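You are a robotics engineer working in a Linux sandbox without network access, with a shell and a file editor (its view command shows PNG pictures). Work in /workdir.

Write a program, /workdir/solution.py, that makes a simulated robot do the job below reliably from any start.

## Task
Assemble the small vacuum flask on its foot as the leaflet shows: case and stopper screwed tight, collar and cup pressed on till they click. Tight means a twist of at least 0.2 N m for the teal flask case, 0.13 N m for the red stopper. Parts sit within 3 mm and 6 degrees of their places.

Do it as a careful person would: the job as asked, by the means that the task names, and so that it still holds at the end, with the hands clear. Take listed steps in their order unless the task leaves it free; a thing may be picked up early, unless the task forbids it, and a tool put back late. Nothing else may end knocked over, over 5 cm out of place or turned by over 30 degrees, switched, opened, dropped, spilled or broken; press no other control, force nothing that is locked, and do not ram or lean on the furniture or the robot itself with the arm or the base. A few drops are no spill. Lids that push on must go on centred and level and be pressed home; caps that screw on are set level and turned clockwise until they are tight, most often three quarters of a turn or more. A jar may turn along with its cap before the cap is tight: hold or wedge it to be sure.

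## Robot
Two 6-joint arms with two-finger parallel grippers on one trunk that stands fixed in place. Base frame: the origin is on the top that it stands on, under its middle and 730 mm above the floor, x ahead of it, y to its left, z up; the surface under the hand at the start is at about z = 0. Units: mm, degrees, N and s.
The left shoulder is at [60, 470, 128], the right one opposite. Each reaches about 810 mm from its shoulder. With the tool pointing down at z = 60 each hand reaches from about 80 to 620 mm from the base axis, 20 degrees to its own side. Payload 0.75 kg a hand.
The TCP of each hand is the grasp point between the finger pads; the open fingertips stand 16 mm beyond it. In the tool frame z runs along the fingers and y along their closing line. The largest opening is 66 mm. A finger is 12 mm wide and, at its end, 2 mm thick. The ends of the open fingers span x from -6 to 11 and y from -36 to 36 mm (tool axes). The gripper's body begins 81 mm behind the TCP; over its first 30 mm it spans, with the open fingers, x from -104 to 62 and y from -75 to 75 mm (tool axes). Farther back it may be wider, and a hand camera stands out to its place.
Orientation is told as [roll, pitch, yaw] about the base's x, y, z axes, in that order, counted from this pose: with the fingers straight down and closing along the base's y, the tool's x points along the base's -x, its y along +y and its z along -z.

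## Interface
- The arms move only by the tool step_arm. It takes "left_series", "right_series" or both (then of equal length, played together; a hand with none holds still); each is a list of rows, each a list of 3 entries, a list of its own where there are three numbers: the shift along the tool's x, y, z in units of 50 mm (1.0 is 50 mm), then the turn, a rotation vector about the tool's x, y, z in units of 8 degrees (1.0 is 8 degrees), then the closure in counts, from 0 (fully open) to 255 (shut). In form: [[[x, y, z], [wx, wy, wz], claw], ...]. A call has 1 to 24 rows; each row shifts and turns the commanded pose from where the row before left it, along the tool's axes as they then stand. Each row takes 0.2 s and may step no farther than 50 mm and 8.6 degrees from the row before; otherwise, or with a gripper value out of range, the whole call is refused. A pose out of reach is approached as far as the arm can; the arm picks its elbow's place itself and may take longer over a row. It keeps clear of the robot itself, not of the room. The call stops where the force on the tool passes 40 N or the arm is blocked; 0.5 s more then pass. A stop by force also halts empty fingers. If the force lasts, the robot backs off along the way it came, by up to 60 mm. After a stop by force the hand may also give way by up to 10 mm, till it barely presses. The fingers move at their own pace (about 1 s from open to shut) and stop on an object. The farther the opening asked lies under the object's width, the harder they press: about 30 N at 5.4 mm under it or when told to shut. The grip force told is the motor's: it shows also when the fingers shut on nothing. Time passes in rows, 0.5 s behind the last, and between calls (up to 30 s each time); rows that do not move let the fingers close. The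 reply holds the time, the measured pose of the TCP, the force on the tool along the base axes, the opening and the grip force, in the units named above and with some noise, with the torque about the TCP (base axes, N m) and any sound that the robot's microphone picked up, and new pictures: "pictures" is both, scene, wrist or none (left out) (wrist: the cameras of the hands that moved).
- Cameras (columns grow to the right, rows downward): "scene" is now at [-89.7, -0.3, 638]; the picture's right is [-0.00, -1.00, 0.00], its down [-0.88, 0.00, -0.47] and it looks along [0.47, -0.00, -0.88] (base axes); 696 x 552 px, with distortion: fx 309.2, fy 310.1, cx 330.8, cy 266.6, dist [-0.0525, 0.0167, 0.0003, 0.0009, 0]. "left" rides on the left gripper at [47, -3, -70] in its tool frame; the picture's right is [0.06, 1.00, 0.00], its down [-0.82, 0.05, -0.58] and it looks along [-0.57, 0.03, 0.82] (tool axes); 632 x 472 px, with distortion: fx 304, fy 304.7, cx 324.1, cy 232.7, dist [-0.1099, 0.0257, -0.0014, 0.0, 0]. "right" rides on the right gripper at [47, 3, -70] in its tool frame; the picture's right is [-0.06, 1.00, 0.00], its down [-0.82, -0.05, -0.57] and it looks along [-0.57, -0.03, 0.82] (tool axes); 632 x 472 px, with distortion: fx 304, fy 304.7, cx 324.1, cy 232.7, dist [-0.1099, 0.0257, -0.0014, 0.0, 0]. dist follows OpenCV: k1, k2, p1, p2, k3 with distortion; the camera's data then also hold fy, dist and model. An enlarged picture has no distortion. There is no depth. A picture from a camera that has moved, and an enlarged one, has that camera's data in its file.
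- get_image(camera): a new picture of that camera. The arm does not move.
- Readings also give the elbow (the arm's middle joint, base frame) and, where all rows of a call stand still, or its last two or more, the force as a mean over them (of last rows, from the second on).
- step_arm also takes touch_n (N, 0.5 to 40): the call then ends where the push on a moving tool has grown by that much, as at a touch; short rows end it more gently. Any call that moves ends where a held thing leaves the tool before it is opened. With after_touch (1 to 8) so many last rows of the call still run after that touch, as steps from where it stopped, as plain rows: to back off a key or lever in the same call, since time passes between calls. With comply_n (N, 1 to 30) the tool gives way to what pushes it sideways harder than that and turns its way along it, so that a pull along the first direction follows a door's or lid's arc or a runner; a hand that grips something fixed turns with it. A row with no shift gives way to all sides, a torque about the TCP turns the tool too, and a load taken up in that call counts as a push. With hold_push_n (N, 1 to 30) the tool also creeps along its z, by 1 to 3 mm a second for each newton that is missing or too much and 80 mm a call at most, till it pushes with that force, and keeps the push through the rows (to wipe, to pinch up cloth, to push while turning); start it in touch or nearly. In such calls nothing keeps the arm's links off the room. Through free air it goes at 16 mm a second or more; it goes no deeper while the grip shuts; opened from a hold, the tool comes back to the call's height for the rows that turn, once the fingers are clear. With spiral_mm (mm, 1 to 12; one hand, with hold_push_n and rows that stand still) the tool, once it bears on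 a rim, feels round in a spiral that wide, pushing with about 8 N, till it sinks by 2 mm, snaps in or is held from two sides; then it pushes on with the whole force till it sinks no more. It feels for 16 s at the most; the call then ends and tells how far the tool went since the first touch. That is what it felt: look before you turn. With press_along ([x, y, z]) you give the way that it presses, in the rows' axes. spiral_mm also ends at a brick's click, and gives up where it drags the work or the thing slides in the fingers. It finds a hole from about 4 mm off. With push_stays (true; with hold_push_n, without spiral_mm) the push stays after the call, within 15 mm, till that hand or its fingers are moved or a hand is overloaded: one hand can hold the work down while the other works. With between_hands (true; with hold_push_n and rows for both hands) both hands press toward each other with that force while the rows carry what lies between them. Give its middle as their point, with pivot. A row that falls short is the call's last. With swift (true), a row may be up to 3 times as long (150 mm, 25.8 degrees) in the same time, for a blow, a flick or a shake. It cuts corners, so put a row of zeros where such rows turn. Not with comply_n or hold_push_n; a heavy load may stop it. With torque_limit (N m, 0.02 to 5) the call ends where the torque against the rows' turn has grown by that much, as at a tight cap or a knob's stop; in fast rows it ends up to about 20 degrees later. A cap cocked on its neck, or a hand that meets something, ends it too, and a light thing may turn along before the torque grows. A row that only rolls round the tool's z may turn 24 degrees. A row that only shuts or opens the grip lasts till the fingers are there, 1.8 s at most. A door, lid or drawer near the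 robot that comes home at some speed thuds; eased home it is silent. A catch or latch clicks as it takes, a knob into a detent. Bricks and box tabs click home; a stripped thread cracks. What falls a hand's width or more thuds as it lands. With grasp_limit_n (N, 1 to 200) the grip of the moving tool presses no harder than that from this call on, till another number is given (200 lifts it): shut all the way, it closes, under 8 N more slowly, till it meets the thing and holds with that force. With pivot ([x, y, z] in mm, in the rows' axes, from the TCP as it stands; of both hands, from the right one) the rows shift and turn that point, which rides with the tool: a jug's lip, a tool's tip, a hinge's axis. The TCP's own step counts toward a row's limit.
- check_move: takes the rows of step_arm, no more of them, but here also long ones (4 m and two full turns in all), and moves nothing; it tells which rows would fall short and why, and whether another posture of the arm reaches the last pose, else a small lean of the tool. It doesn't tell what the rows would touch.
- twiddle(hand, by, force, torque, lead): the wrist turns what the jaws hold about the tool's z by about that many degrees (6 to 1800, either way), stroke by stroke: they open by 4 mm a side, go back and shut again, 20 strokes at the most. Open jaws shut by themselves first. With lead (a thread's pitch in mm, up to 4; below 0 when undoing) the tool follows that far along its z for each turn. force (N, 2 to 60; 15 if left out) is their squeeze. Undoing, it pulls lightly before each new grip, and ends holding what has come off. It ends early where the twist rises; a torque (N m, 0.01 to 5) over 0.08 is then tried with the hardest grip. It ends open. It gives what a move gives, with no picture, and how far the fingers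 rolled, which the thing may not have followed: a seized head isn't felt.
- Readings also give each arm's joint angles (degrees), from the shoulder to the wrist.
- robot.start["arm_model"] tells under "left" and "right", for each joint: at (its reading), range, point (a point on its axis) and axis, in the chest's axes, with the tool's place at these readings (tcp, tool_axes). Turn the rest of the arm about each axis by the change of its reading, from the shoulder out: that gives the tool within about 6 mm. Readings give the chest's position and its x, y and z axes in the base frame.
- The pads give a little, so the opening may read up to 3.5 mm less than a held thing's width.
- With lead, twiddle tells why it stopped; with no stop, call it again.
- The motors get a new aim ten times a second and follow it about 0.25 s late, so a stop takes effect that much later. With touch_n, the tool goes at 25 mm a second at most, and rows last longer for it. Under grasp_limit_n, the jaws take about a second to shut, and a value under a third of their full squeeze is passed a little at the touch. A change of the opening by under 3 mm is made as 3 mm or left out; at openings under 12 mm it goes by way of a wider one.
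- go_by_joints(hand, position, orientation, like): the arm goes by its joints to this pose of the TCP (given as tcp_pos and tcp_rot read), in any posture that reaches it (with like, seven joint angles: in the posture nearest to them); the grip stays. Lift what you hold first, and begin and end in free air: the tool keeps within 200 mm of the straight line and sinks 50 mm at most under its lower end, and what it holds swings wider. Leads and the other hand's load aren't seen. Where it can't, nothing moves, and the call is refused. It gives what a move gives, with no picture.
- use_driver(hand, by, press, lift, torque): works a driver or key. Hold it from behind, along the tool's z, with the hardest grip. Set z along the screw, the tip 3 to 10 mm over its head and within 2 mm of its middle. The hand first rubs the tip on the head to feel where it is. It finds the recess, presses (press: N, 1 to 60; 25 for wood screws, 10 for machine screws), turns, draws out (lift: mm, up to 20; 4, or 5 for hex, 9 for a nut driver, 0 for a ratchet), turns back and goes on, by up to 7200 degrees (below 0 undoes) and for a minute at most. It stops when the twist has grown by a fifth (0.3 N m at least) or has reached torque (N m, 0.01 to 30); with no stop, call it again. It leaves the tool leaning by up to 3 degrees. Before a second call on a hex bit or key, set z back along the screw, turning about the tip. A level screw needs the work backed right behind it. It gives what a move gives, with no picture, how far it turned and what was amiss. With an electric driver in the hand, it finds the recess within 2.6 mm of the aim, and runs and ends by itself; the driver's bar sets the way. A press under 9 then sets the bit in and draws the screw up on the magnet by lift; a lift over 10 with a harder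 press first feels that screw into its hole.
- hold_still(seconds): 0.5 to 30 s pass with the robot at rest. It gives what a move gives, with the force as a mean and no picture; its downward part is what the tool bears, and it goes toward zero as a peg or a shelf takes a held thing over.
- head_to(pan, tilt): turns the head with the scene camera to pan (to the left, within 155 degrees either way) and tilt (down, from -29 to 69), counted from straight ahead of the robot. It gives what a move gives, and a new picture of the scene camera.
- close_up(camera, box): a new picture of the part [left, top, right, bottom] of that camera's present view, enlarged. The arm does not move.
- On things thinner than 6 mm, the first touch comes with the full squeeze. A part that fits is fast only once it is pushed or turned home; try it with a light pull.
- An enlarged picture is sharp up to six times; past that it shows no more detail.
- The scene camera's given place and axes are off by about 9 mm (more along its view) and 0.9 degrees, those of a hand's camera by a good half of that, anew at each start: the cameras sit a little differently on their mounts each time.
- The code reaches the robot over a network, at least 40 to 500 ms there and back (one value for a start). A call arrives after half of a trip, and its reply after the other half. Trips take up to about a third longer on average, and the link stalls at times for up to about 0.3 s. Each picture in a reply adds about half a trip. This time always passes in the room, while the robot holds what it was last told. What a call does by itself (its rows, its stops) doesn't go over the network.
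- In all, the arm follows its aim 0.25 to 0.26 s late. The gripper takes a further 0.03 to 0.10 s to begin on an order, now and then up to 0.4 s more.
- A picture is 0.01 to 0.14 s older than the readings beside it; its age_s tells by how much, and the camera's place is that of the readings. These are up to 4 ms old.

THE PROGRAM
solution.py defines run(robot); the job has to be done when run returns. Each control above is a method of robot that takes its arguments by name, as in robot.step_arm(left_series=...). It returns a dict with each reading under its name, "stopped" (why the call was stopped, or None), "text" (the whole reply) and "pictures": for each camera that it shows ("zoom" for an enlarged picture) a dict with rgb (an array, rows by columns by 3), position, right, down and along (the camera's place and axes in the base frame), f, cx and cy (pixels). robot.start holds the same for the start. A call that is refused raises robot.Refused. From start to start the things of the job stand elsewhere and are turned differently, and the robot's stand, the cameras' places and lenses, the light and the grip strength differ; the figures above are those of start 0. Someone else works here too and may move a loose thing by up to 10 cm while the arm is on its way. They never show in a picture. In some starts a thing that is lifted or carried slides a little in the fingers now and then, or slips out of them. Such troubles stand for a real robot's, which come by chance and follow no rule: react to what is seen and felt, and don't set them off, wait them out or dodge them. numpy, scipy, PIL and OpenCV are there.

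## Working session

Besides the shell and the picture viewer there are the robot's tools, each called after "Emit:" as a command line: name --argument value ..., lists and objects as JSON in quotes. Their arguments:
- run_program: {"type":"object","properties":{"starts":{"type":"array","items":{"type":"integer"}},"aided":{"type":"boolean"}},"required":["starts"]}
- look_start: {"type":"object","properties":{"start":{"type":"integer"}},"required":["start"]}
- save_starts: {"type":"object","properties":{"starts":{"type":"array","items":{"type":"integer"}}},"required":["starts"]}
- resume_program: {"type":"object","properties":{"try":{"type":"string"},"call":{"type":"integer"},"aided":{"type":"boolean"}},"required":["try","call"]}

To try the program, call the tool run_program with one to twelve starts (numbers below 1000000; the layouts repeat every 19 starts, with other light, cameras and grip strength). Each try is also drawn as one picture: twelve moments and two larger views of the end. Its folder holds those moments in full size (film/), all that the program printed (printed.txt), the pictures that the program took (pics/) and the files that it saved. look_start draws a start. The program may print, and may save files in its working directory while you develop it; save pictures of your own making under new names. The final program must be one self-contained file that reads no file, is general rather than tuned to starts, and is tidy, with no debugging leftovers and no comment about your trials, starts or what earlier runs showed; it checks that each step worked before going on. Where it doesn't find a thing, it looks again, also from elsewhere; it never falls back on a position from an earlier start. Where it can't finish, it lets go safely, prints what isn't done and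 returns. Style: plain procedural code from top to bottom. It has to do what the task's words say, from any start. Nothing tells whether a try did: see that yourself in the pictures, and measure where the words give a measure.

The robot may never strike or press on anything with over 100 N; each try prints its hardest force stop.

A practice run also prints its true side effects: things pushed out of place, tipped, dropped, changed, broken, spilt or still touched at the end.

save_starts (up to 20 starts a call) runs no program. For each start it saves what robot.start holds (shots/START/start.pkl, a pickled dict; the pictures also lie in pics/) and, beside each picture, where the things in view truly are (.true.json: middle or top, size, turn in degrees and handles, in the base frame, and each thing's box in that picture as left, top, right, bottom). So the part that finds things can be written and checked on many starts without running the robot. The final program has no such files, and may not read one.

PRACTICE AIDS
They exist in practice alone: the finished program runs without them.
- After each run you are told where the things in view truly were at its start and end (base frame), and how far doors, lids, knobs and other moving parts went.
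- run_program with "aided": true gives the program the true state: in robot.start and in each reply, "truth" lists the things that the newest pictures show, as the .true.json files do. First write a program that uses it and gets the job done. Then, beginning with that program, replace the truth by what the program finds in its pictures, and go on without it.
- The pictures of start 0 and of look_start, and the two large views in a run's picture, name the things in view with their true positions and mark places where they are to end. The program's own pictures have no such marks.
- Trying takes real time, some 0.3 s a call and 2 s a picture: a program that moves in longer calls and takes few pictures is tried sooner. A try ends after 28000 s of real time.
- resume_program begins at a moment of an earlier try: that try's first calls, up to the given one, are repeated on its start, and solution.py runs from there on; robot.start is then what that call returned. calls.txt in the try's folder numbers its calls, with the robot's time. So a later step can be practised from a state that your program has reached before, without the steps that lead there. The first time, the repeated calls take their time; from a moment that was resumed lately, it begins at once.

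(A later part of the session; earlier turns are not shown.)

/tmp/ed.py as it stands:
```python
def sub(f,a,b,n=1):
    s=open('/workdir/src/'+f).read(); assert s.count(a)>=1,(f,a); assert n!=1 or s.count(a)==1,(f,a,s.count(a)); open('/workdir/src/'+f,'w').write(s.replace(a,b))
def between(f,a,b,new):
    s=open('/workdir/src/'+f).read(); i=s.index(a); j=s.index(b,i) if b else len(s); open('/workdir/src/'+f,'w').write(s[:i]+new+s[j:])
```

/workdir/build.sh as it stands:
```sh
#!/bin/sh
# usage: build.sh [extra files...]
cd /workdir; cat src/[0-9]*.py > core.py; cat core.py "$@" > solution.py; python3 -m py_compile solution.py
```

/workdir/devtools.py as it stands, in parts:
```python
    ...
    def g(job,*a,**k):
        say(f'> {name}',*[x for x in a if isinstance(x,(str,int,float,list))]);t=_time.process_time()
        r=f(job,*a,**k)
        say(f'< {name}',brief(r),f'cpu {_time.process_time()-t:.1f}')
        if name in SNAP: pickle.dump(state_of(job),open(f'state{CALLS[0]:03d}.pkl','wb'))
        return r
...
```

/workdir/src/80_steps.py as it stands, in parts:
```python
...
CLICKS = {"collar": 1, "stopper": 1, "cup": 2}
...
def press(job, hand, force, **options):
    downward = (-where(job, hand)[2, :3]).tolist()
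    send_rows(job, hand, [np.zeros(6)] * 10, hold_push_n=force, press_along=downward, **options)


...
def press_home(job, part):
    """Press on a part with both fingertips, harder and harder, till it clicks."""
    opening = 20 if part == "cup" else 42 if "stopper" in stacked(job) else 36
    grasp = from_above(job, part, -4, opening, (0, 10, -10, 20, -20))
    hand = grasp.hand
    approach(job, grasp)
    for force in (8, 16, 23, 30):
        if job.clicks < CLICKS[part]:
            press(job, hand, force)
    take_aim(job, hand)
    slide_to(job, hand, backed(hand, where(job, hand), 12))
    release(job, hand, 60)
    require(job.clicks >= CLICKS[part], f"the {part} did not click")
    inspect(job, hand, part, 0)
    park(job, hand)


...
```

```bash
cd /workdir; cat > /tmp/s.sh <<'E'
#!/bin/sh
# summary of runs
for d in /workdir/runs/$1_start*; do echo "== $d"; grep "TURN True\|heard\|SEATED\|!!\|LOST\|REFUSED" $d/dev.txt | sed "s/step_arm //; s/  */ /g; s/'press_along': \[[^]]*\]//; s/'\(left\|right\)_series': //; s/^SEATED/S/; s/ helper.*\(\[('stopper\)/ \1/; s/, ('foot.*//" | cut -c1-${2:-150}; done
E
chmod +x /tmp/s.sh; /tmp/s.sh 035
```

```text
== /workdir/runs/035_start1
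S cushion 0 True [-0.5 -0.5 0.5] 0.1 ([249.0, -21.0, 27.0], 0)
S liner 0 True [ 0.3 -0.2 0.4] 0.5 ([250.0, -20.0, 99.0], 0)
S ring 0 True [ 0.1 -0.4 1.3] 1.0 ([250.0, -21.0, 152.0], 2)
S seal 0 True [-0.7 -0.7 1. ] 0.3 ([249.0, -21.0, 172.0], 0)
S case 8 True [-0.1 -0. 8.4] 0.1 ([257.0, -10.0, 113.0], 0)
 TURN True j6 23.4 T [-0.05, 0.05, -0.02] [('stopper', 15.0, 75.0), ('collar', 11.0, -83.0), ('case', 105.0, -126.0)
 TURN True j6 23.5 T [-0.11, -0.03, 0.05] [('stopper', 15.0, 75.0), ('collar', 11.0, -83.0), ('case', 105.0, -126.0)
S case 0 True [ 0.3 -0. 0.5] 0.4 ([257.0, -10.0, 105.0], 0)
!! Trouble: the collar is not where it was.
S collar 1.3 True [-0.3 0.1 2. ] 0.2 ([250.0, -20.0, 194.0], 0)
 #384 683.4s r {10, 'hold_push_n': 23, } at [242.8 -21.3 221.3] F [1.5, 2.9, 25.5] open 37.6 grip 0.1 heard: snap
S collar 0 True [-0.2 0.1 0.7] 0.5 ([250.0, -20.0, 193.0], 0)
S stopper 10 True [-0.2 0. 9.8] 0.3 ([250.0, -20.0, 212.0], 0)
 TURN True j6 125.8 T [-0.07, 0.02, -0.08] [('stopper', 203.0, -59.0), ('collar', 193.0, -138.0), ('case', 105.0, -124.0)
 TURN True j6 -144.7 T [-0.15, 0.06, -0.17] [('stopper', 203.0, -89.0), ('collar', 193.0, -156.0), ('case', 105.0, -126.0)
 TURN True j6 -144.2 T [-0.12, 0.04, -0.08] [('stopper', 203.0, -89.0), ('collar', 193.0, -156.0), ('case', 105.0, -126.0)
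S stopper 0 True [-0.4 -0.2 0.4] 0.5 ([250.0, -20.0, 203.0], 0)
S cup 1.5 True [0.1 0.3 2.3] 0.4 ([250.0, -20.0, 195.0], 0)
 #580 1054.6s r {10, 'hold_push_n': 8, } at [244.5 -19.7 241. ] F [0.7, 1.0, 10.7] open 19.4 grip 0.8 heard: snap
S cup 0 True [0. 0.1 1.3] 0.1 ([250.0, -20.0, 194.0], 0)
!! The flask is assembled.
== /workdir/runs/035_start2
S cushion 0 True [0.2 0.6 1.7] 0.3 ([199.0, 30.0, 27.0], 0)
S liner 0 True [ 0. -0. 0.5] 0.6 ([199.0, 30.0, 99.0], 0)
!! Trouble: the ring is not where it was.
S ring 0 True [-0.1 0.2 1.1] 0.5 ([199.0, 30.0, 152.0], 1)
S seal 0 True [0.6 0.3 0.9] 0.3 ([200.0, 30.0, 172.0], 0)
S case 8 True [0.2 0.1 7.8] 0.0 ([204.0, 41.0, 113.0], 0)
 TURN True j6 -18.1 T [0.22, 0.02, -0.08] [('stopper', 15.0, 145.0), ('collar', 11.0, -71.0), ('case', 105.0, -107.0)
 TURN True j6 -19.5 T [-0.24, 0.05, -0.05] [('stopper', 15.0, 145.0), ('collar', 11.0, -71.0), ('case', 105.0, -109.0)
S case 0 True [ 0.2 -0. 0.6] 0.2 ([204.0, 41.0, 105.0], 0)
S collar 1.3 True [-0.5 0.2 1.1] 0.0 ([200.0, 30.0, 194.0], 0)
 #368 700.0s l {10, 'hold_push_n': 23, } at [196.2 31.3 222.4] F [0.5, 2.5, 24.2] open 36.3 grip 0.4 heard: snap
S collar 0 True [ 0. -0.3 0.9] 0.3 ([200.0, 30.0, 193.0], 0)
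S stopper 10 True [0.5 0.2 9.7] 0.3 ([200.0, 30.0, 212.0], 0)
 TURN True j6 -135.1 T [0.21, -0.04, -0.1] [('stopper', 203.0, 77.0), ('collar', 193.0, -107.0), ('case', 105.0, -109.0)
 TURN True j6 -146.5 T [-0.05, -0.05, -0.11] [('stopper', 203.0, 66.0), ('collar', 193.0, -118.0), ('case', 105.0, -109.0)
 TURN True j6 157.9 T [0.07, 0.04, -0.26] [('stopper', 203.0, 70.0), ('collar', 193.0, -117.0), ('case', 105.0, -109.0)
 TURN True j6 157.0 T [-0.19, 0.07, -0.07] [('stopper', 203.0, 69.0), ('collar', 193.0, -117.0), ('case', 105.0, -109.0)
S stopper 0 True [0.2 0.2 0.8] 0.2 ([200.0, 30.0, 203.0], 0)
S cup 1.5 True [-0.5 0.5 1.6] 0.4 ([200.0, 30.0, 195.0], 0)
 #593 1122.3s l {1} at [196.4 30.6 244.2] F [1.4, -2.4, 0.1] open 20.5 grip 0.1 heard: snap
S cup 0 True [-0.5 0. 1.3] 0.5 ([199.0, 30.0, 195.0], 0)
!! The flask is assembled.
== /workdir/runs/035_start3
S cushion 0 True [0.2 0.3 0.4] 0.2 ([300.0, 30.0, 27.0], 0)
S liner 0 True [ 1. -0.6 0.2] 0.1 ([301.0, 30.0, 99.0], 0)
S ring 0 True [-0.1 0.7 1.1] 0.8 ([301.0, 30.0, 152.0], 1)
S seal 0 True [0.1 0.2 1. ] 0.1 ([302.0, 30.0, 172.0], 0)
S case 8 True [-0.1 -0.1 7.5] 0.3 ([308.0, 39.0, 113.0], 0)
 TURN True j6 -28.1 T [-0.2, -0.22, -0.02] [('stopper', 15.0, -56.0), ('collar', 11.0, 97.0), ('case', 105.0, -133.0)
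 TURN True j6 -28.1 T [-0.19, -0.33, 0.06] [('stopper', 15.0, -56.0), ('collar', 11.0, 97.0), ('case', 105.0, -133.0)
S case 0 True [ 0. -0.3 0.6] 0.2 ([308.0, 39.0, 105.0], 0)
S collar 1.3 True [0.1 0. 1.9] 0.0 ([300.0, 30.0, 194.0], 0)
 #347 627.6s l {10, 'hold_push_n': 23, } at [298.8 35.7 221.8] F [1.5, -2.0, 26.6] open 35.1 grip 0.1 heard: snap
S collar 0 True [ 0. -0.2 0.5] 0.6 ([300.0, 30.0, 193.0], 0)
S stopper 10 True [ 0.3 -0.8 9.8] 0.6 ([300.0, 30.0, 212.0], 0)
 TURN True j6 -8.9 T [-0.1, -0.04, -0.04] [('stopper', 209.0, -122.0), ('collar', 193.0, 93.0), ('case', 105.0, -132.0)
 TURN True j6 66.0 T [-0.15, -0.06, -0.02] [('stopper', 205.0, -159.0), ('collar', 193.0, 76.0), ('case', 105.0, -132.0)
 TURN True j6 -94.0 T [-0.08, -0.08, -0.26] [('stopper', 203.0, -71.0), ('collar', 193.0, 66.0), ('case', 105.0, -133.0)
 TURN True j6 -94.9 T [-0.04, -0.02, -0.09] [('stopper', 203.0, -72.0), ('collar', 193.0, 66.0), ('case', 105.0, -133.0)
S stopper 0 True [0.1 0.1 0.6] 0.2 ([300.0, 30.0, 203.0], 0)
S cup 1.5 True [0.3 0.4 1.4] 0.3 ([300.0, 30.0, 195.0], 0)
 #542 998.1s l {10, 'hold_push_n': 8, } at [296.4 34.1 242.4] F [-0.2, -1.0, 9.1] open 21.4 grip 0.0 heard: snap
S cup 0 True [-0.1 0.4 0.5] 0.1 ([300.0, 30.0, 194.0], 0)
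!! The flask is assembled.
== /workdir/runs/035_start5
S cushion 0 True [ 0. -0.5 0.7] 0.2 ([300.0, -71.0, 27.0], 0)
S liner 0 True [-0.1 -0.1 0.6] 0.7 ([300.0, -71.0, 99.0], 0)
S ring 0 True [-0.2 0.3 1.3] 0.4 ([300.0, -70.0, 152.0], 0)
S seal 0 True [0.4 0.9 0.6] 0.3 ([301.0, -70.0, 172.0], 0)
S case 8 True [-0.1 -0. 7.6] 0.3 ([307.0, -61.0, 113.0], 0)
 TURN True j6 17.6 T [0.05, -0.05, -0.04] [('stopper', 15.0, -15.0), ('collar', 11.0, -68.0), ('case', 105.0, -127.0)
 TURN True j6 18.6 T [0.21, -0.04, -0.03] [('stopper', 15.0, -15.0), ('collar', 11.0, -68.0), ('case', 105.0, -128.0)
S case 0 True [ 0.1 -0.2 0.5] 0.3 ([307.0, -61.0, 105.0], 0)
S collar 1.3 True [-0.2 -0.1 2. ] 0.4 ([300.0, -70.0, 194.0], 0)
 #378 715.7s r {10, 'hold_push_n': 23, } at [295.9 -73.3 221.1] F [1.7, 3.3, 25.5] open 38.0 grip 0.0 heard: snap
S collar 0 True [0.3 0.2 0.6] 0.5 ([300.0, -70.0, 193.0], 0)
S stopper 10 True [0.2 0.1 9.8] 0.6 ([300.0, -70.0, 212.0], 0)
 TURN True j6 -156.6 T [0.12, -0.18, -0.27] [('stopper', 203.0, -71.0), ('collar', 193.0, 98.0), ('case', 105.0, -128.0)
 TURN True j6 -155.6 T [0.15, -0.13, -0.11] [('stopper', 203.0, -72.0), ('collar', 193.0, 98.0), ('case', 105.0, -128.0)
S stopper 0 True [ 0.4 -0.7 0.9] 0.9 ([300.0, -70.0, 203.0], 0)
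S cup 1.5 True [-0.2 0.4 2.1] 0.2 ([300.0, -70.0, 195.0], 0)
 #576 1101.1s r {10, 'hold_push_n': 16, } at [297.3 -72.4 240.9] F [2.8, 3.7, 18.2] open 19.0 grip 0.2 heard: snap
S cup 0 True [-0. 0.1 0.7] 0.3 ([300.0, -70.0, 194.0], 0)
!! The flask is assembled.
```

```bash
cd /workdir; grep -B9 -A6 "#593 " runs/035_start2/dev.txt | sed "s/step_arm //; s/  */ /g;s/'press_along': \[[^]]*\]//; s/ step \[[^]]*\] sd \[[^]]*\]//" | cut -c1-200; echo; awk '/> hold_collar/{f=1} f' runs/035_start1/dev.txt | head -48 | sed "s/step_arm //; s/  */ /g;s/'press_along': \[[^]]*\]//; s/ step \[[^]]*\] sd \[[^]]*\]//" | cut -c1-330 | tail -34
```

```text
> from_above cup -4 20
< from_above part=cup tilt=10 opening=20 back=45 cost=1.0 hand=left turn=250 cpu 0.4
 #586 1110.0s l {'left_series': 2} at [248.3 469.6 279.3] F [0.1, -0.1, 0.0] open 20.5 grip 0.1 
 #587 1114.5s l {'left_series': 18} at [200. 39.6 292.1] F [-1.8, 3.7, -2.1] open 20.5 grip 0.0 
 164@588 left cup share 0.87 n 245 surprise 0.7 est-true [-3.87 -0.93 1.94] tilt 0.7/0
 #589 1117.4s l {'left_series': 3} at [198.5 35.6 268.6] F [0.5, -1.3, 1.3] open 20.5 grip 0.0 
 165@590 left cup share 0.83 n 216 surprise 1.3 est-true [-3.97 -1.35 1.63] tilt 0.7/0
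 #591 1120.2s l {'left_series': 3} at [198.5 31.3 245.7] F [-0.2, -0.7, 1.3] open 20.5 grip 0.1 
 #592 1121.2s l {'left_series': 1} at [198. 30.3 243.7] F [0.5, -3.5, 2.4] open 20.7 grip 0.3 
 #593 1122.3s l {'left_series': 1} at [196.4 30.6 244.2] F [1.4, -2.4, 0.1] open 20.5 grip 0.1 heard: snap
 #594 1123.3s l {'left_series': 1} at [196.9 31.3 247.4] F [-0.5, -0.1, -3.0] open 20.5 grip 0.1 
 #595 1124.3s l {'left_series': 1} at [197.3 30.7 247.4] F [0.9, -0.6, 0.2] open 20.5 grip 0.0 
 #596 1125.5s l {'left_series': 1} at [196.4 30.6 244.4] F [-0.1, 0.2, -0.3] open 20.5 grip 0.0 
 #597 1126.6s l {'left_series': 1} at [197.1 31.3 245.5] F [-0.9, 3.2, -1.4] open 20.5 grip 0.0 
 #598 1127.6s go_by_joints l {} at [197.1 31.7 245.9] F [0.2, 0.2, -0.3] open 20.5 grip 0.1 
 #599 1128.8s l {'left_series': 2} at [196.5 32.9 255.3] F [-1.1, 1.9, -3.1] open 20.5 grip 0.1 

 #497 926.8s r {'right_series': 2} at [ 250.4 -468.6 280.6] F [1.9, 0.7, -0.3] open 50.2 grip 0.1 
 #498 931.2s r {'right_series': 18} at [243.7 -21.4 274.1] F [-2.9, -4.6, -2.8] open 50.2 grip 0.0 
 144@499 right stopper share 0.58 n 208 surprise 1.4 est-true [-6.4 -1.73 2.92] tilt 0.9/0
 #500 933.7s r {'right_series': 3} at [243.1 -21.9 250.2] F [2.2, 5.2, 2.8] open 50.2 grip 0.1 
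 145@501 right stopper share 0.63 n 208 surprise 1.2 est-true [-6.59 -1.44 2.51] tilt 1.6/0
 #502 936.2s r {'right_series': 3} at [244.4 -23.2 229.2] F [2.5, 5.9, 1.4] open 50.2 grip 0.2 
 #503 937.2s r {'right_series': 1} at [244.5 -23.2 227.5] F [2.3, 5.4, 1.7] open 50.2 grip 0.0 
 #504 942.4s r {'right_series': 22} at [244.7 -23.7 226.7] F [0.1, 1.6, -0.3] open 50.2 grip 0.1 
 146@505 right foot share 0.82 n 144 surprise 0.7 est-true [-5.48 -0.64 -3.23] tilt 0.1/1
 147@505 right stopper share 0.60 n 208 surprise 0.8 est-true [-6.07 -0.66 2.44] tilt 1.3/1
 #506 944.5s r {'right_series': 1} at [244.6 -23.1 228.8] F [-2.2, -4.1, -2.3] open 50.2 grip 0.0 
 #507 945.4s r {'right_series': 1} at [244.6 -23. 227.3] F [-0.1, 1.0, 1.1] open 50.2 grip 0.0 
 #508 947.1s r {'right_series': 2, 'grasp_limit_n': 20} at [245.2 -22.8 226.1] F [0.6, 0.0, 5.2] open 36.5 grip 19.0 
 #509 949.3s r {'right_series': 20, 'hold_push_n': 3, 'torque_limit': 0.22} at [245.3 -22.5 225.8] F [0.9, 3.7, 4.6] open 36.3 grip 18.2 stopped in row 4 (right hand): the torque grew by the amount asked; the commanded pose is now the measured one stopped in row 4 (right hand): the torque grew by the amount asked; the commanded 
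 TURN True j6 -144.7 T [-0.15, 0.06, -0.17] helper [-1.4, 1.9, 4.4] 191.4 [('stopper', 203.0, -89.0), ('collar', 193.0, -156.0), ('case', 105.0, -126.0), ('foot', 16.0, -92.0)]
 #510 950.9s r {'right_series': 20, 'hold_push_n': 3, 'torque_limit': 0.22} at [245.3 -22.5 225.8] F [1.9, 2.5, 5.0] open 36.3 grip 18.5 stopped in row 4 (right hand): the torque grew by the amount asked; the commanded pose is now the measured one stopped in row 4 (right hand): the torque grew by the amount asked; the commanded 
 TURN True j6 -144.2 T [-0.12, 0.04, -0.08] helper [-2.2, 2.4, 3.4] 191.5 [('stopper', 203.0, -89.0), ('collar', 193.0, -156.0), ('case', 105.0, -126.0), ('foot', 16.0, -92.0)]
 #511 951.8s go_by_joints r {} at [245.4 -22.6 225.8] F [-0.2, -1.9, -1.7] open 36.3 grip 18.1 
 #512 953.1s r {'right_series': 2} at [245.4 -22.5 226. ] F [-0.4, -3.3, -1.4] open 50.4 grip 0.0 
 #513 954.2s r {'right_series': 2} at [245.4 -22.5 226.2] F [-1.2, -0.1, -1.4] open 50.4 grip 0.1 
 #514 955.9s r {'right_series': 5} at [244.7 -23.8 271.8] F [-2.1, -6.0, -1.6] open 50.4 grip 0.0 
< screw True cpu 0.7
 #515 957.2s l {'left_series': 2} at [249.2 -16.4 189.7] F [0.0, -0.8, 0.7] open 66.0 grip 0.0 
 #516 958.9s l {'left_series': 5} at [273. 22.3 178.5] F [3.1, -1.9, -1.0] open 66.0 grip 0.0 
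> inspect right stopper 0
 148@517 right foot share 0.80 n 177 surprise 0.1 est-true [-5.39 -0.99 -2.76] tilt 0.1/0
 149@517 right stopper share 0.68 n 176 surprise 1.2 est-true [-6.18 -1.08 1.56] tilt 0.5/0
SEATED stopper 0 True [-0.4 -0.2 0.4] 0.5 ([250.0, -20.0, 203.0], 0)
< inspect None cpu 0.2
< tighten None cpu 3.3
< mount None cpu 8.3
 #518 961.1s go_by_joints l {} at [272.3 22.8 178.2] F [-0.1, -0.3, -0.7] open 66.0 grip 0.0 
 #519 965.5s l {'left_series': 18} at [250.8 470.3 280. ] F [2.1, -0.2, 1.8] open 66.0 grip 0.0 
 #520 971.0s r {'right_series': 24} at [ 299.9 -419.5 302.9] F [1.5, 0.3, 1.2] open 50.4 grip 0.3 
```

```bash
cd /workdir; python3 - <<'E'
exec(open('/tmp/ed.py').read())
sub('80_steps.py','''        if job.clicks < CLICKS[part]:
            press(job, hand, force)''','''        if force < 20 or job.clicks < CLICKS[part]:
            press(job, hand, force)''')
E
./build.sh devtools.py; rm -rf runs/02[0-7]_*/m*.pkl; df -h /workdir | tail -1
```

```text
/dev/vda        252G  7.2G   74G   9% /
```

Emit:
run_program --starts '[11,12,13,14,15,16,17,18]' --aided true

```text
start 11: the program ran to its end; ended at 1139 s after 668 calls; force stops 0; side effects: none; picture: runs/036_start11/film.png
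truly, at the start (base frame, mm): black liner cushion middle [438.0, 194.0, 10.0], turned -3.0 degrees; silvered glass liner middle [301.0, 190.0, 24.0], turned -32.0 degrees; orange shoulder ring middle [190.0, 195.0, 7.0], turned 155.0 degrees; white mouth seal middle [411.0, -57.0, 6.0], turned -137.0 degrees; teal flask case middle [391.0, -193.0, 24.0], turned -180.0 degrees; cream pouring collar middle [428.0, 66.0, 11.0], turned 49.0 degrees; red stopper middle [261.0, -100.0, 15.0], turned -53.0 degrees; cream cup middle [139.0, 42.0, 29.0], turned -112.0 degrees; flask foot middle [300.0, 30.0, 16.0], turned -90.0 degrees; flask leaflet middle [624.0, 30.0, 133.0], turned -90.0 degrees
truly, at the end (base frame, mm): teal flask case middle [307.0, 39.0, 105.0], turned -129.0 degrees; cream cup middle [300.0, 30.0, 194.0], turned -48.0 degrees; burnt flower die middle [270.0, 640.0, 16.0], turned -90.0 degrees
#193 Trouble: the seal slipped out of the fingers.
#231 Trouble: the seal sits askew.
#668 The flask is assembled.

start 12: the program ran to its end; ended at 966 s after 600 calls; force stops 0; side effects: none; picture: runs/036_start12/film.png
truly, at the start (base frame, mm): black liner cushion middle [137.0, 228.0, 10.0], turned 5.0 degrees; silvered glass liner middle [347.0, -49.0, 24.0], turned -83.0 degrees; orange shoulder ring middle [217.0, 306.0, 7.0], turned -24.0 degrees; white mouth seal middle [356.0, 207.0, 6.0], turned 86.0 degrees; teal flask case middle [145.0, -93.0, 24.0], turned 49.0 degrees; cream pouring collar middle [94.0, 124.0, 11.0], turned 23.0 degrees; red stopper middle [260.0, -287.0, 15.0], turned 125.0 degrees; cream cup middle [121.0, -232.0, 29.0], turned -12.0 degrees; flask leaflet middle [524.0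, 30.0, 133.0], turned -90.0 degrees; flask foot middle [200.0, 30.0, 16.0], turned -90.0 degrees
truly, at the end (base frame, mm): teal flask case middle [204.0, 41.0, 105.0], turned -108.0 degrees; cream cup middle [200.0, 30.0, 194.0], turned -81.0 degrees; burnt flower die middle [170.0, 640.0, 16.0], turned -90.0 degrees; silver foil guide middle [210.0, 820.0, 40.0], turned -90.0 degrees; new flower die middle [210.0, 820.0, 32.0], turned -90.0 degrees; black die frame middle [210.0, 820.0, 29.0], turned -90.0 degrees
#600 The flask is assembled.

start 13: the program ran to its end; ended at 1070 s after 603 calls; force stops 0; side effects: none; picture: runs/036_start13/film.png
truly, at the start (base frame, mm): black liner cushion middle [201.0, 39.0, 10.0], turned -145.0 degrees; silvered glass liner middle [240.0, 175.0, 24.0], turned 40.0 degrees; orange shoulder ring middle [442.0, 157.0, 7.0], turned 101.0 degrees; white mouth seal middle [251.0, 305.0, 6.0], turned -87.0 degrees; teal flask case middle [391.0, -18.0, 25.0], turned -19.0 degrees; cream pouring collar middle [229.0, -116.0, 11.0], turned 6.0 degrees; red stopper middle [331.0, -137.0, 15.0], turned -84.0 degrees; cream cup middle [298.0, -249.0, 29.0], turned -23.0 degrees; flask foot middle [300.0, -20.0, 16.0], turned -90.0 degrees; flask leaflet middle [607.0, -92.0, 133.0], turned -95.0 degrees
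truly, at the end (base frame, mm): teal flask case middle [308.0, -11.0, 105.0], turned -131.0 degrees; cream pouring collar middle [300.0, -20.0, 193.0], turned -103.0 degrees; red stopper middle [300.0, -20.0, 203.0], turned -130.0 degrees; cream cup middle [300.0, -20.0, 194.0], turned 4.0 degrees; burnt flower die middle [270.0, 590.0, 16.0], turned -90.0 degrees; silver foil guide middle [310.0, 770.0, 40.0], turned -90.0 degrees; new flower die middle [310.0, 770.0, 32.0], turned -90.0 degrees; black die frame middle [310.0, 770.0, 29.0], turned -90.0 degrees
#217 Trouble: the case sits badly in the fingers.
#603 The flask is assembled.

start 14: the program ran to its end; ended at 1019 s after 592 calls; force stops 0; side effects: none; picture: runs/036_start14/film.png
truly, at the start (base frame, mm): black liner cushion middle [204.0, 194.0, 10.0], turned 111.0 degrees; silvered glass liner middle [379.0, 279.0, 24.0], turned -127.0 degrees; orange shoulder ring middle [376.0, 141.0, 7.0], turned 163.0 degrees; white mouth seal middle [274.0, 366.0, 6.0], turned -103.0 degrees; teal flask case middle [397.0, 9.0, 24.0], turned -156.0 degrees; cream pouring collar middle [95.0, 147.0, 11.0], turned -8.0 degrees; red stopper middle [282.0, -140.0, 15.0], turned 10.0 degrees; cream cup middle [20.0, -106.0, 29.0], turned -156.0 degrees; flask foot middle [250.0, 80.0, 16.0], turned -90.0 degrees; flask leaflet middle [575.0, 62.0, 133.0], turned -91.0 degrees
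truly, at the end (base frame, mm): teal flask case middle [238.0, 78.0, 105.0], turned 8.0 degrees; cream pouring collar middle [250.0, 80.0, 193.0], turned -12.0 degrees; red stopper middle [250.0, 80.0, 203.0], turned -94.0 degrees; cream cup middle [250.0, 80.0, 195.0], turned 155.0 degrees; burnt flower die middle [220.0, 690.0, 16.0], turned -90.0 degrees
#46 Trouble: the cushion is not where it was.
#592 The flask is assembled.

start 15: the program ran to its end; ended at 872 s after 569 calls; force stops 0; side effects: none; picture: runs/036_start15/film.png
truly, at the start (base frame, mm): black liner cushion middle [342.0, 315.0, 10.0], turned 42.0 degrees; silvered glass liner middle [159.0, -27.0, 24.0], turned -139.0 degrees; orange shoulder ring middle [475.0, 181.0, 7.0], turned 105.0 degrees; white mouth seal middle [435.0, 32.0, 6.0], turned 125.0 degrees; teal flask case middle [413.0, -186.0, 24.0], turned 28.0 degrees; cream pouring collar middle [297.0, -305.0, 11.0], turned -61.0 degrees; red stopper middle [195.0, -139.0, 15.0], turned -94.0 degrees; cream cup middle [292.0, -164.0, 29.0], turned 118.0 degrees; flask foot middle [300.0, 30.0, 16.0], turned -90.0 degrees; flask leaflet middle [620.0, 46.0, 133.0], turned -90.0 degrees
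truly, at the end (base frame, mm): teal flask case middle [318.0, 28.0, 110.0], turned -123.0 degrees; cream pouring collar middle [324.0, 6.0, 196.0], turned -125.0 degrees; red stopper middle [326.0, 4.0, 212.0], turned -118.0 degrees; cream cup middle [292.0, -164.0, 29.0], turned 118.0 degrees; burnt flower die middle [270.0, 640.0, 16.0], turned -90.0 degrees; silver foil guide middle [310.0, 820.0, 40.0], turned -90.0 degrees; new flower die middle [310.0, 820.0, 32.0], turned -90.0 degrees; black die frame middle [310.0, 820.0, 29.0], turned -90.0 degrees
#88 Trouble: the liner is not where it was.
#456 Trouble: the fingers missed the stopper.
#467 The stopper has left its place.
#472 Trouble: the stopper is not where it was.
#514 Trouble: neither hand can take the stopper where it lies.
#519 Trouble: neither hand can take the stopper where it lies.
#524 Trouble: neither hand can take the stopper where it lies.
#529 Trouble: neither hand can take the stopper where it lies.
#534 Trouble: neither hand can take the stopper where it lies.
#539 Trouble: neither hand can take the stopper where it lies.
#544 Trouble: neither hand can take the stopper where it lies.
#549 Trouble: neither hand can take the stopper where it lies.
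#554 Trouble: neither hand can take the stopper where it lies.
#559 Trouble: neither hand can take the stopper where it lies.
#564 Trouble: neither hand can take the stopper where it lies.
#569 Trouble: neither hand can take the stopper where it lies.
#569 Not done: stopper, cup.

start 16: the program ran to its end; ended at 1208 s after 654 calls; force stops 0; side effects: none; picture: runs/036_start16/film.png
truly, at the start (base frame, mm): black liner cushion middle [179.0, -15.0, 10.0], turned 92.0 degrees; silvered glass liner middle [63.0, 121.0, 24.0], turned -115.0 degrees; orange shoulder ring middle [221.0, 293.0, 7.0], turned 73.0 degrees; white mouth seal middle [361.0, 315.0, 6.0], turned -137.0 degrees; teal flask case middle [369.0, -68.0, 24.0], turned 138.0 degrees; cream pouring collar middle [317.0, -234.0, 11.0], turned 53.0 degrees; red stopper middle [208.0, -104.0, 15.0], turned 133.0 degrees; cream cup middle [396.0, 121.0, 29.0], turned -7.0 degrees; flask foot middle [250.0, 80.0, 16.0], turned -90.0 degrees; flask leaflet middle [565.0, 97.0, 133.0], turned -90.0 degrees
truly, at the end (base frame, mm): teal flask case middle [238.0, 78.0, 105.0], turned 8.0 degrees; cream cup middle [250.0, 80.0, 194.0], turned -9.0 degrees; burnt flower die middle [220.0, 690.0, 16.0], turned -90.0 degrees
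#215 Trouble: the seal is not where it was.
#232 Trouble: the seal slipped out of the fingers.
#654 The flask is assembled.

start 17: the program ran to its end; ended at 4322 s after 1930 calls; force stops 0; side effects: none; picture: runs/036_start17/film.png
truly, at the start (base frame, mm): black liner cushion middle [416.0, 137.0, 10.0], turned -169.0 degrees; silvered glass liner middle [168.0, 223.0, 24.0], turned -179.0 degrees; orange shoulder ring middle [150.0, 71.0, 7.0], turned 149.0 degrees; white mouth seal middle [336.0, 35.0, 6.0], turned -4.0 degrees; teal flask case middle [370.0, -107.0, 24.0], turned -15.0 degrees; cream pouring collar middle [284.0, -294.0, 11.0], turned 155.0 degrees; red stopper middle [233.0, -200.0, 15.0], turned 87.0 degrees; cream cup middle [131.0, -52.0, 29.0], turned -11.0 degrees; flask foot middle [250.0, -20.0, 16.0], turned -90.0 degrees; flask leaflet middle [573.0, -22.0, 133.0], turned -89.0 degrees
truly, at the end (base frame, mm): teal flask case middle [267.0, -9.0, 108.0], turned -115.0 degrees; cream pouring collar middle [275.0, -19.0, 195.0], turned 166.0 degrees; red stopper middle [277.0, -19.0, 211.0], turned -6.0 degrees; cream cup middle [131.0, -52.0, 29.0], turned -11.0 degrees; burnt flower die middle [220.0, 590.0, 16.0], turned -90.0 degrees; black die frame middle [260.0, 770.0, 29.0], turned -90.0 degrees
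#427 Trouble: the fingers missed the stopper.
#439 The stopper has left its place.
#544 Trouble: the stopper is nowhere to be seen.
#653 Trouble: the stopper is nowhere to be seen.
#762 Trouble: the stopper is nowhere to be seen.
#871 Trouble: the stopper is nowhere to be seen.
#980 Trouble: the stopper is nowhere to be seen.
#1089 Trouble: the stopper is nowhere to be seen.
#1198 Trouble: the stopper is nowhere to be seen.
#1277 Trouble: the stopper is not where it was.
#1387 Trouble: the stopper is nowhere to be seen.
#1496 Trouble: the stopper is nowhere to be seen.
#1605 Trouble: the stopper is nowhere to be seen.
#1714 Trouble: the stopper is nowhere to be seen.
#1822 Trouble: the stopper is nowhere to be seen.
#1930 Trouble: the stopper is nowhere to be seen.
#1930 Not done: stopper, cup.

start 18: the program ran to its end; ended at 1414 s after 713 calls; force stops 0; side effects: none; picture: runs/036_start18/film.png
truly, at the start (base frame, mm): black liner cushion middle [454.0, 178.0, 10.0], turned -127.0 degrees; silvered glass liner middle [242.0, 243.0, 24.0], turned -22.0 degrees; orange shoulder ring middle [187.0, 89.0, 7.0], turned -158.0 degrees; white mouth seal middle [319.0, 363.0, 6.0], turned 166.0 degrees; teal flask case middle [398.0, -166.0, 24.0], turned 97.0 degrees; cream pouring collar middle [106.0, -23.0, 11.0], turned -13.0 degrees; red stopper middle [256.0, -196.0, 15.0], turned 161.0 degrees; cream cup middle [137.0, -109.0, 29.0], turned -94.0 degrees; flask foot middle [300.0, 30.0, 16.0], turned -90.0 degrees; flask leaflet middle [615.0, 33.0, 133.0], turned -87.0 degrees
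truly, at the end (base frame, mm): teal flask case middle [288.0, 31.0, 105.0], turned -6.0 degrees; cream cup middle [300.0, 30.0, 194.0], turned -177.0 degrees; burnt flower die middle [270.0, 640.0, 16.0], turned -90.0 degrees; silver foil guide middle [310.0, 820.0, 40.0], turned -90.0 degrees; new flower die middle [310.0, 820.0, 32.0], turned -90.0 degrees; black die frame middle [310.0, 820.0, 29.0], turned -90.0 degrees
#220 Trouble: the case slipped out of the fingers.
#404 Trouble: the stopper slipped out of the fingers.
#416 Trouble: the stopper is not where it was.
#427 Trouble: the stopper is not where it was.
#474 Trouble: the stopper sits badly in the fingers.
#503 Trouble: the stopper slipped out of the fingers.
#713 The flask is assembled.
```

```bash
cd /workdir; cat > /tmp/g.sh <<'E'
#!/bin/sh
# g.sh run pattern before after width
grep -m1 -B$3 -A$4 "$2" /workdir/runs/$1/dev.txt | sed "s/step_arm //; s/  */ /g;s/'press_along': \[[^]]*\]//; s/ step \[[^]]*\] sd \[[^]]*\]//; s/'\(left\|right\)_series': //; s/stopped in row \([0-9]*\) ([a-z ]*): the torque.*/TQ row \1/" | cut -c1-${5:-200}
E
chmod +x /tmp/g.sh; /tmp/g.sh 036_start15 "missed the stopper" 62 6 230
```

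```text
> lower right stopper 19.5 1.2
 #414 642.0s r {1} at seat+[-0.1 0.6 24.3] 0.1deg F [2.1, 4.8, 0.7] open 36.6 grip 12.2 
 #415 642.7s r {1} at seat+[-0.9 0.6 21. ] 0.0deg F [3.4, 5.1, 2.4] open 36.6 grip 12.7 
 #416 643.5s r {1} at seat+[-0.9 0.2 19.5] 0.0deg F [2.8, 5.3, 1.0] open 36.6 grip 12.4 
< lower 19.499167253432233 cpu 0.0
 127@417 right stopper share 0.64 n 200 surprise 0.6 est-true [-2.55 2.71 1.14] tilt 0.1/2
 129@417 right case share 0.82 n 223 surprise 0.9 est-true [-9.58 -6.68 1.83] tilt 0.1/0
 130@417 right collar share 0.70 n 183 surprise 0.9 est-true [-2.7 2.06 1.45] tilt 0.1/0
> lower right stopper 16.0 0.8
 #418 646.0s r {1} at seat+[-0.3 0.2 19.5] 0.3deg F [3.2, 5.8, 1.9] open 36.6 grip 12.9 
 #419 646.7s r {1} at seat+[-0.4 -0.7 16.5] 0.3deg F [2.4, 5.8, 2.8] open 36.6 grip 12.6 
< lower 16.481690653550714 cpu 0.0
 #420 647.5s r {1} at seat+[-0.5 -0.9 16.5] 0.3deg F [1.8, 1.9, 0.7] open 36.6 grip 13.0 
 #421 648.2s r {1} at seat+[ 0. 0.4 17.2] 0.5deg F [2.5, 2.8, 1.3] open 36.6 grip 13.1 
> lower right stopper 9 1.2
 #422 649.0s r {1} at seat+[ 0.7 1.6 14.9] 0.7deg F [2.8, 5.2, 2.6] open 36.6 grip 12.6 
 #423 649.7s r {1} at seat+[ 0.3 -0.7 14.5] 0.5deg F [2.3, 3.9, 1.3] open 36.6 grip 12.5 
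 #424 650.5s r {1} at seat+[-0. -1.2 12.8] 0.5deg F [2.9, 6.5, 3.0] open 36.6 grip 13.1 
 #425 651.3s r {1} at seat+[-0.8 -1.2 9.8] 0.4deg F [2.9, 5.0, 3.4] open 36.6 grip 13.3 
 #426 652.0s r {1} at seat+[-0.7 -1.1 9.8] 0.4deg F [2.6, 5.1, 4.2] open 36.6 grip 12.5 
 #427 652.8s r {1} at seat+[-0.8 -1.2 9.8] 0.4deg F [3.0, 5.2, 2.7] open 36.6 grip 12.7 
< lower 9.811955906466011 cpu 0.0
 #428 654.6s r {2} at [294.9 29.6 231.1] F [-0.6, 0.0, -0.5] open 54.6 grip 0.1 
 #429 656.2s r {5} at [288.7 14.3 269.6] F [-1.0, 0.0, -2.0] open 54.6 grip 0.1 
> inspect right stopper 10
 132@430 right stopper share 0.73 n 200 surprise 0.9 est-true [-3. 1.44 1.99] tilt 0.1/0
SEATED stopper 10 True [-0.1 -0.5 9.8] 0.1 ([300.0, 30.0, 212.0], 0)
< inspect None cpu 0.2
< insert None cpu 2.4
 #431 661.6s r {19} at [ 251.6 -470.1 280.2] F [2.8, 0.2, 1.1] open 54.6 grip 0.0 
> tighten stopper
> from_above stopper 9 50
< from_above part=stopper tilt=0 opening=50 back=45 cost=0.7 hand=left turn=300 cpu 0.3
> screw 8 4 1.5
 #432 663.0s l {2} at [248.6 469.6 278. ] F [0.6, 0.3, 0.4] open 50.3 grip 0.0 
 #433 667.0s l {17} at [297.6 33.2 284.3] F [-2.9, 5.2, -4.0] open 50.3 grip 0.2 
 133@434 left stopper share 0.68 n 208 surprise 0.7 est-true [-2.83 2.89 1.69] tilt 0.3/0
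 #435 669.2s l {3} at [295.9 32.9 253.7] F [-3.2, 5.3, -3.1] open 50.3 grip 0.1 
 #436 669.9s l {1} at [296.9 33.1 256.3] F [-3.4, 5.3, -3.0] open 50.3 grip 0.1 
 134@437 left stopper share 0.60 n 207 surprise 1.3 est-true [-2.77 2.67 1.92] tilt 0.3/0
 #438 672.0s l {3} at [297.2 31.4 233.1] F [3.5, -6.8, 2.4] open 50.3 grip 0.0 
 #439 672.8s l {1} at [297.3 33. 234.7] F [3.0, -6.6, 3.2] open 50.3 grip 0.1 
 #440 677.7s l {22} at [297.1 33.8 235.8] F [2.5, -4.5, 2.2] open 50.3 grip 0.1 
 135@441 left foot share 0.95 n 148 surprise 1.3 est-true [-2.9 1.88 -4.03] tilt 0.2/0
 136@441 left stopper share 0.63 n 207 surprise 1.1 est-true [-2.47 1.79 2.12] tilt 0.3/0
 #442 679.5s l {1} at [297.8 32.7 236.1] F [-2.5, 4.8, -2.5] open 50.3 grip 0.0 
 #443 681.3s l {2, 'grasp_limit_n': 8} at [297.6 32.2 236.3] F [0.4, 0.2, 3.2] open 36.9 grip 5.7 
 #444 685.8s l {20, 'hold_push_n': 3, 'torque_limit': 0.22} at [297.8 31.2 227.9] F [-0.1, -0.1, 5.6] open 36.9 grip 5.9 
 #445 690.4s l {20, 'hold_push_n': 3, 'torque_limit': 0.22} at [297.5 31.1 220.8] F [0.5, -0.1, 3.2] open 36.9 grip 4.9 
 #446 697.3s l {20, 'hold_push_n': 3, 'torque_limit': 0.22} at [295.7 31.6 221.2] F [-2.5, 2.3, -1.0] open 37.0 grip 5.6 
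 TURN False j6 -139.5 T [-0.04, 0.05, 0.04] helper [1.0, 0.4, 0.0] 279.1 [('stopper', 210.0, -115.0), ('collar', 193.0, -131.0), ('case', 105.0, -129.0), ('foot', 16.0, -92.0)]
 #447 698.1s go_by_joints l {} at [295.6 31.7 221.3] F [0.7, -0.6, -0.2] open 37.0 grip 5.1 
 #448 699.2s l {2} at [295.9 31.9 221.4] F [-0.5, -0.3, 0.1] open 50.0 grip 0.0 
 #449 704.6s l {24} at [295.8 32.1 227.5] F [1.5, -2.6, 6.1] open 50.0 grip 0.1 
 #450 708.6s l {16} at [295.6 32.9 227.6] F [0.6, -1.1, 1.6] open 50.0 grip 0.1 
 137@451 left foot share 0.42 n 150 surprise 0.5 est-true [-2.03 2.02 -9.14] tilt 0.2/11
 138@451 left stopper share 0.13 n 207 surprise 4.1 est-true [-31.32 28.69 -2.13] tilt 0.4/11
 #452 710.3s l {1} at [296.5 31.7 237.3] F [-3.6, 5.7, -3.9] open 50.0 grip 0.2 
 #453 711.1s l {1} at [298.3 31.9 236.2] F [0.5, -2.5, 2.0] open 50.0 grip 0.1 
 #454 711.8s l {1} at [298.5 32.4 235.8] F [0.2, -0.6, 0.4] open 50.0 grip 0.0 
 #455 712.6s l {1} at [297.4 32.9 235.5] F [2.5, -2.1, 2.5] open 50.0 grip 0.1 
 #456 716.3s l {2, 'grasp_limit_n': 8} at [296.4 32.5 233.5] F [0.7, -1.1, 0.9] open 0.0 grip 6.1 
!! Trouble: the fingers missed the stopper.
 #457 720.5s l {18} at [252.5 469.5 278.4] F [2.5, -0.5, 1.7] open 0.0 grip 5.5 
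> survey
> seen_closely stopper
 #462 724.9s l {16} at [276.7 72.3 306.6] F [-2.0, 2.2, -1.7] open 0.0 grip 6.0 
 139@463 left stopper share 0.49 n 144 surprise 5.8 est-true [-22.67 29.78 11.37] tilt 4.7/11
 #464 729.7s l {16} at [252.5 469.2 280.1] F [2.6, -0.6, 0.7] open 0.0 grip 6.1 
```

```bash
cd /workdir; /tmp/g.sh 036_start17 "missed the stopper" 42 4 230
```

```text
> tighten stopper
> from_above stopper 9 50
< from_above part=stopper tilt=0 opening=50 back=45 cost=0.8 hand=right turn=70 cpu 0.3
> screw 8 4 1.5
 #396 649.0s r {2} at [ 251.2 -471.1 281.1] F [2.8, -0.1, 1.4] open 49.7 grip 0.0 
 #397 653.2s r {18} at [250.8 -20.8 281.2] F [-3.4, -5.2, -3.9] open 49.7 grip 0.1 
 131@398 right stopper share 0.65 n 210 surprise 0.6 est-true [ 2.6 -0.73 2.36] tilt 0.7/0
 #399 655.3s r {3} at [253.1 -21.2 259.4] F [3.1, 6.2, 2.7] open 49.7 grip 0.1 
 132@400 right stopper share 0.62 n 209 surprise 0.6 est-true [ 2.73 -0.77 2.16] tilt 0.7/0
 #401 657.5s r {3} at [252.3 -21.1 235.4] F [2.1, 7.0, 1.3] open 49.7 grip 0.1 
 #402 658.2s r {1} at [253.6 -20.9 234.9] F [2.3, 6.6, 2.6] open 49.7 grip 0.0 
 #403 663.2s r {22} at [253.4 -22.1 234.7] F [0.3, 0.1, -1.2] open 49.7 grip 0.0 
 133@404 right foot share 0.84 n 177 surprise 0.7 est-true [ 1.7 0.31 -3.04] tilt 0.2/0
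 134@404 right stopper share 0.59 n 209 surprise 1.0 est-true [ 3.46 -0.64 1.73] tilt 0.6/0
 #405 665.2s r {1} at [253.4 -22.3 235.2] F [-2.5, -7.9, -2.9] open 49.7 grip 0.3 
 #406 666.0s r {1} at [253.2 -20. 235.4] F [-2.2, -5.0, -3.3] open 49.7 grip 0.1 
 #407 667.9s r {2, 'grasp_limit_n': 8} at [252.7 -19.5 235.5] F [-1.5, -5.3, 0.3] open 37.1 grip 7.2 
 #408 672.5s r {20, 'hold_push_n': 3, 'torque_limit': 0.22} at [253. -18.9 230.4] F [-1.2, -3.4, 3.8] open 36.7 grip 6.1 
 #409 677.1s r {20, 'hold_push_n': 3, 'torque_limit': 0.22} at [252.7 -19.3 225.2] F [0.9, 1.1, 6.3] open 36.7 grip 6.5 
 #410 682.1s r {20, 'hold_push_n': 3, 'torque_limit': 0.22} at [252.6 -20.4 221.2] F [-1.1, -5.9, -0.1] open 36.7 grip 6.5 
 TURN False j6 140.0 T [0.18, -0.18, 0.05] helper [-0.5, 0.1, -1.0] 279.7 [('stopper', 210.0, 165.0), ('collar', 193.0, -179.0), ('case', 105.0, -119.0), ('foot', 16.0, -92.0)]
 #411 682.9s go_by_joints r {} at [252.7 -20.5 221.2] F [-0.3, -1.7, 0.2] open 36.7 grip 6.7 
 #412 684.0s r {2} at [252.8 -20.5 221.4] F [-1.0, -1.1, -0.9] open 49.7 grip 0.0 
 #413 689.4s r {24} at [253. -20.2 221.3] F [0.8, 1.0, 1.5] open 49.7 grip 0.1 
 #414 693.2s r {16} at [253.7 -20.7 221.2] F [0.7, -0.8, -1.1] open 49.7 grip 0.2 
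 135@415 right foot share 0.81 n 175 surprise 0.5 est-true [ 2.26 0.07 -3.17] tilt 0.1/0
 136@415 right stopper share 0.60 n 204 surprise 0.9 est-true [ 3.27 -0.58 1.49] tilt 0.3/0
 #416 695.2s r {2} at [252.5 -20.5 232.8] F [-1.5, -5.9, -3.0] open 49.7 grip 0.2 
 #417 697.2s r {2, 'grasp_limit_n': 8} at [252.6 -20.2 232.8] F [-1.7, -5.2, 0.1] open 37.1 grip 6.0 
 #418 701.8s r {20, 'hold_push_n': 3, 'torque_limit': 0.22} at [253.2 -19.5 222.4] F [-0.7, -1.8, 1.7] open 36.7 grip 4.5 
 #419 705.1s r {20, 'hold_push_n': 3, 'torque_limit': 0.22} at [253.1 -20.2 221.4] F [0.8, 2.0, 6.3] open 36.7 grip 4.7 TQ row 11
 TURN True j6 -11.2 T [-0.13, 0.05, -0.08] helper [0.3, 0.4, -0.6] 279.7 [('stopper', 209.0, 25.0), ('collar', 193.0, 176.0), ('case', 105.0, -117.0), ('foot', 16.0, -91.0)]
 #420 712.5s r {20, 'hold_push_n': 3, 'torque_limit': 0.22} at [252.3 -21.6 221.5] F [-2.8, -4.5, 0.0] open 36.7 grip 5.5 
 TURN False j6 7.9 T [0.11, -0.06, 0.04] helper [-0.7, 0.5, 0.3] 279.7 [('stopper', 208.0, 6.0), ('collar', 193.0, 163.0), ('case', 105.0, -119.0), ('foot', 15.0, -92.0)]
 #421 713.3s go_by_joints r {} at [252.2 -21.7 221.5] F [-0.7, -2.5, -0.5] open 36.7 grip 4.9 
 #422 714.5s r {2} at [253. -20.8 221.1] F [1.0, 1.2, 1.9] open 50.0 grip 0.0 
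 #423 719.7s r {23} at [252.1 -22. 228.8] F [0.2, 0.6, 4.9] open 50.0 grip 0.0 
 137@424 right foot share 0.58 n 179 surprise 0.7 est-true [ 1.04 1.45 -10.96] tilt 0.2/14
 138@424 right stopper share 0.18 n 207 surprise 2.5 est-true [-43.65 15.9 0.26] tilt 0.2/14
 #425 721.5s r {1} at [252.2 -20.9 233. ] F [-2.1, -4.1, -2.3] open 50.0 grip 0.0 
 #426 722.3s r {1} at [253. -20.7 233.9] F [-2.6, -5.4, -2.6] open 50.0 grip 0.1 
 #427 726.1s r {2, 'grasp_limit_n': 8} at [253.3 -20.3 233.8] F [-0.5, -0.7, -0.2] open 0.0 grip 4.5 
!! Trouble: the fingers missed the stopper.
 #428 731.5s r {24} at [ 311.8 -401.9 299.6] F [1.6, 0.6, 2.4] open 0.0 grip 4.3 
 #429 733.4s r {7} at [ 252.1 -470. 280.5] F [2.4, 0.0, 2.3] open 0.0 grip 4.4 
> survey
> seen_closely stopper
```

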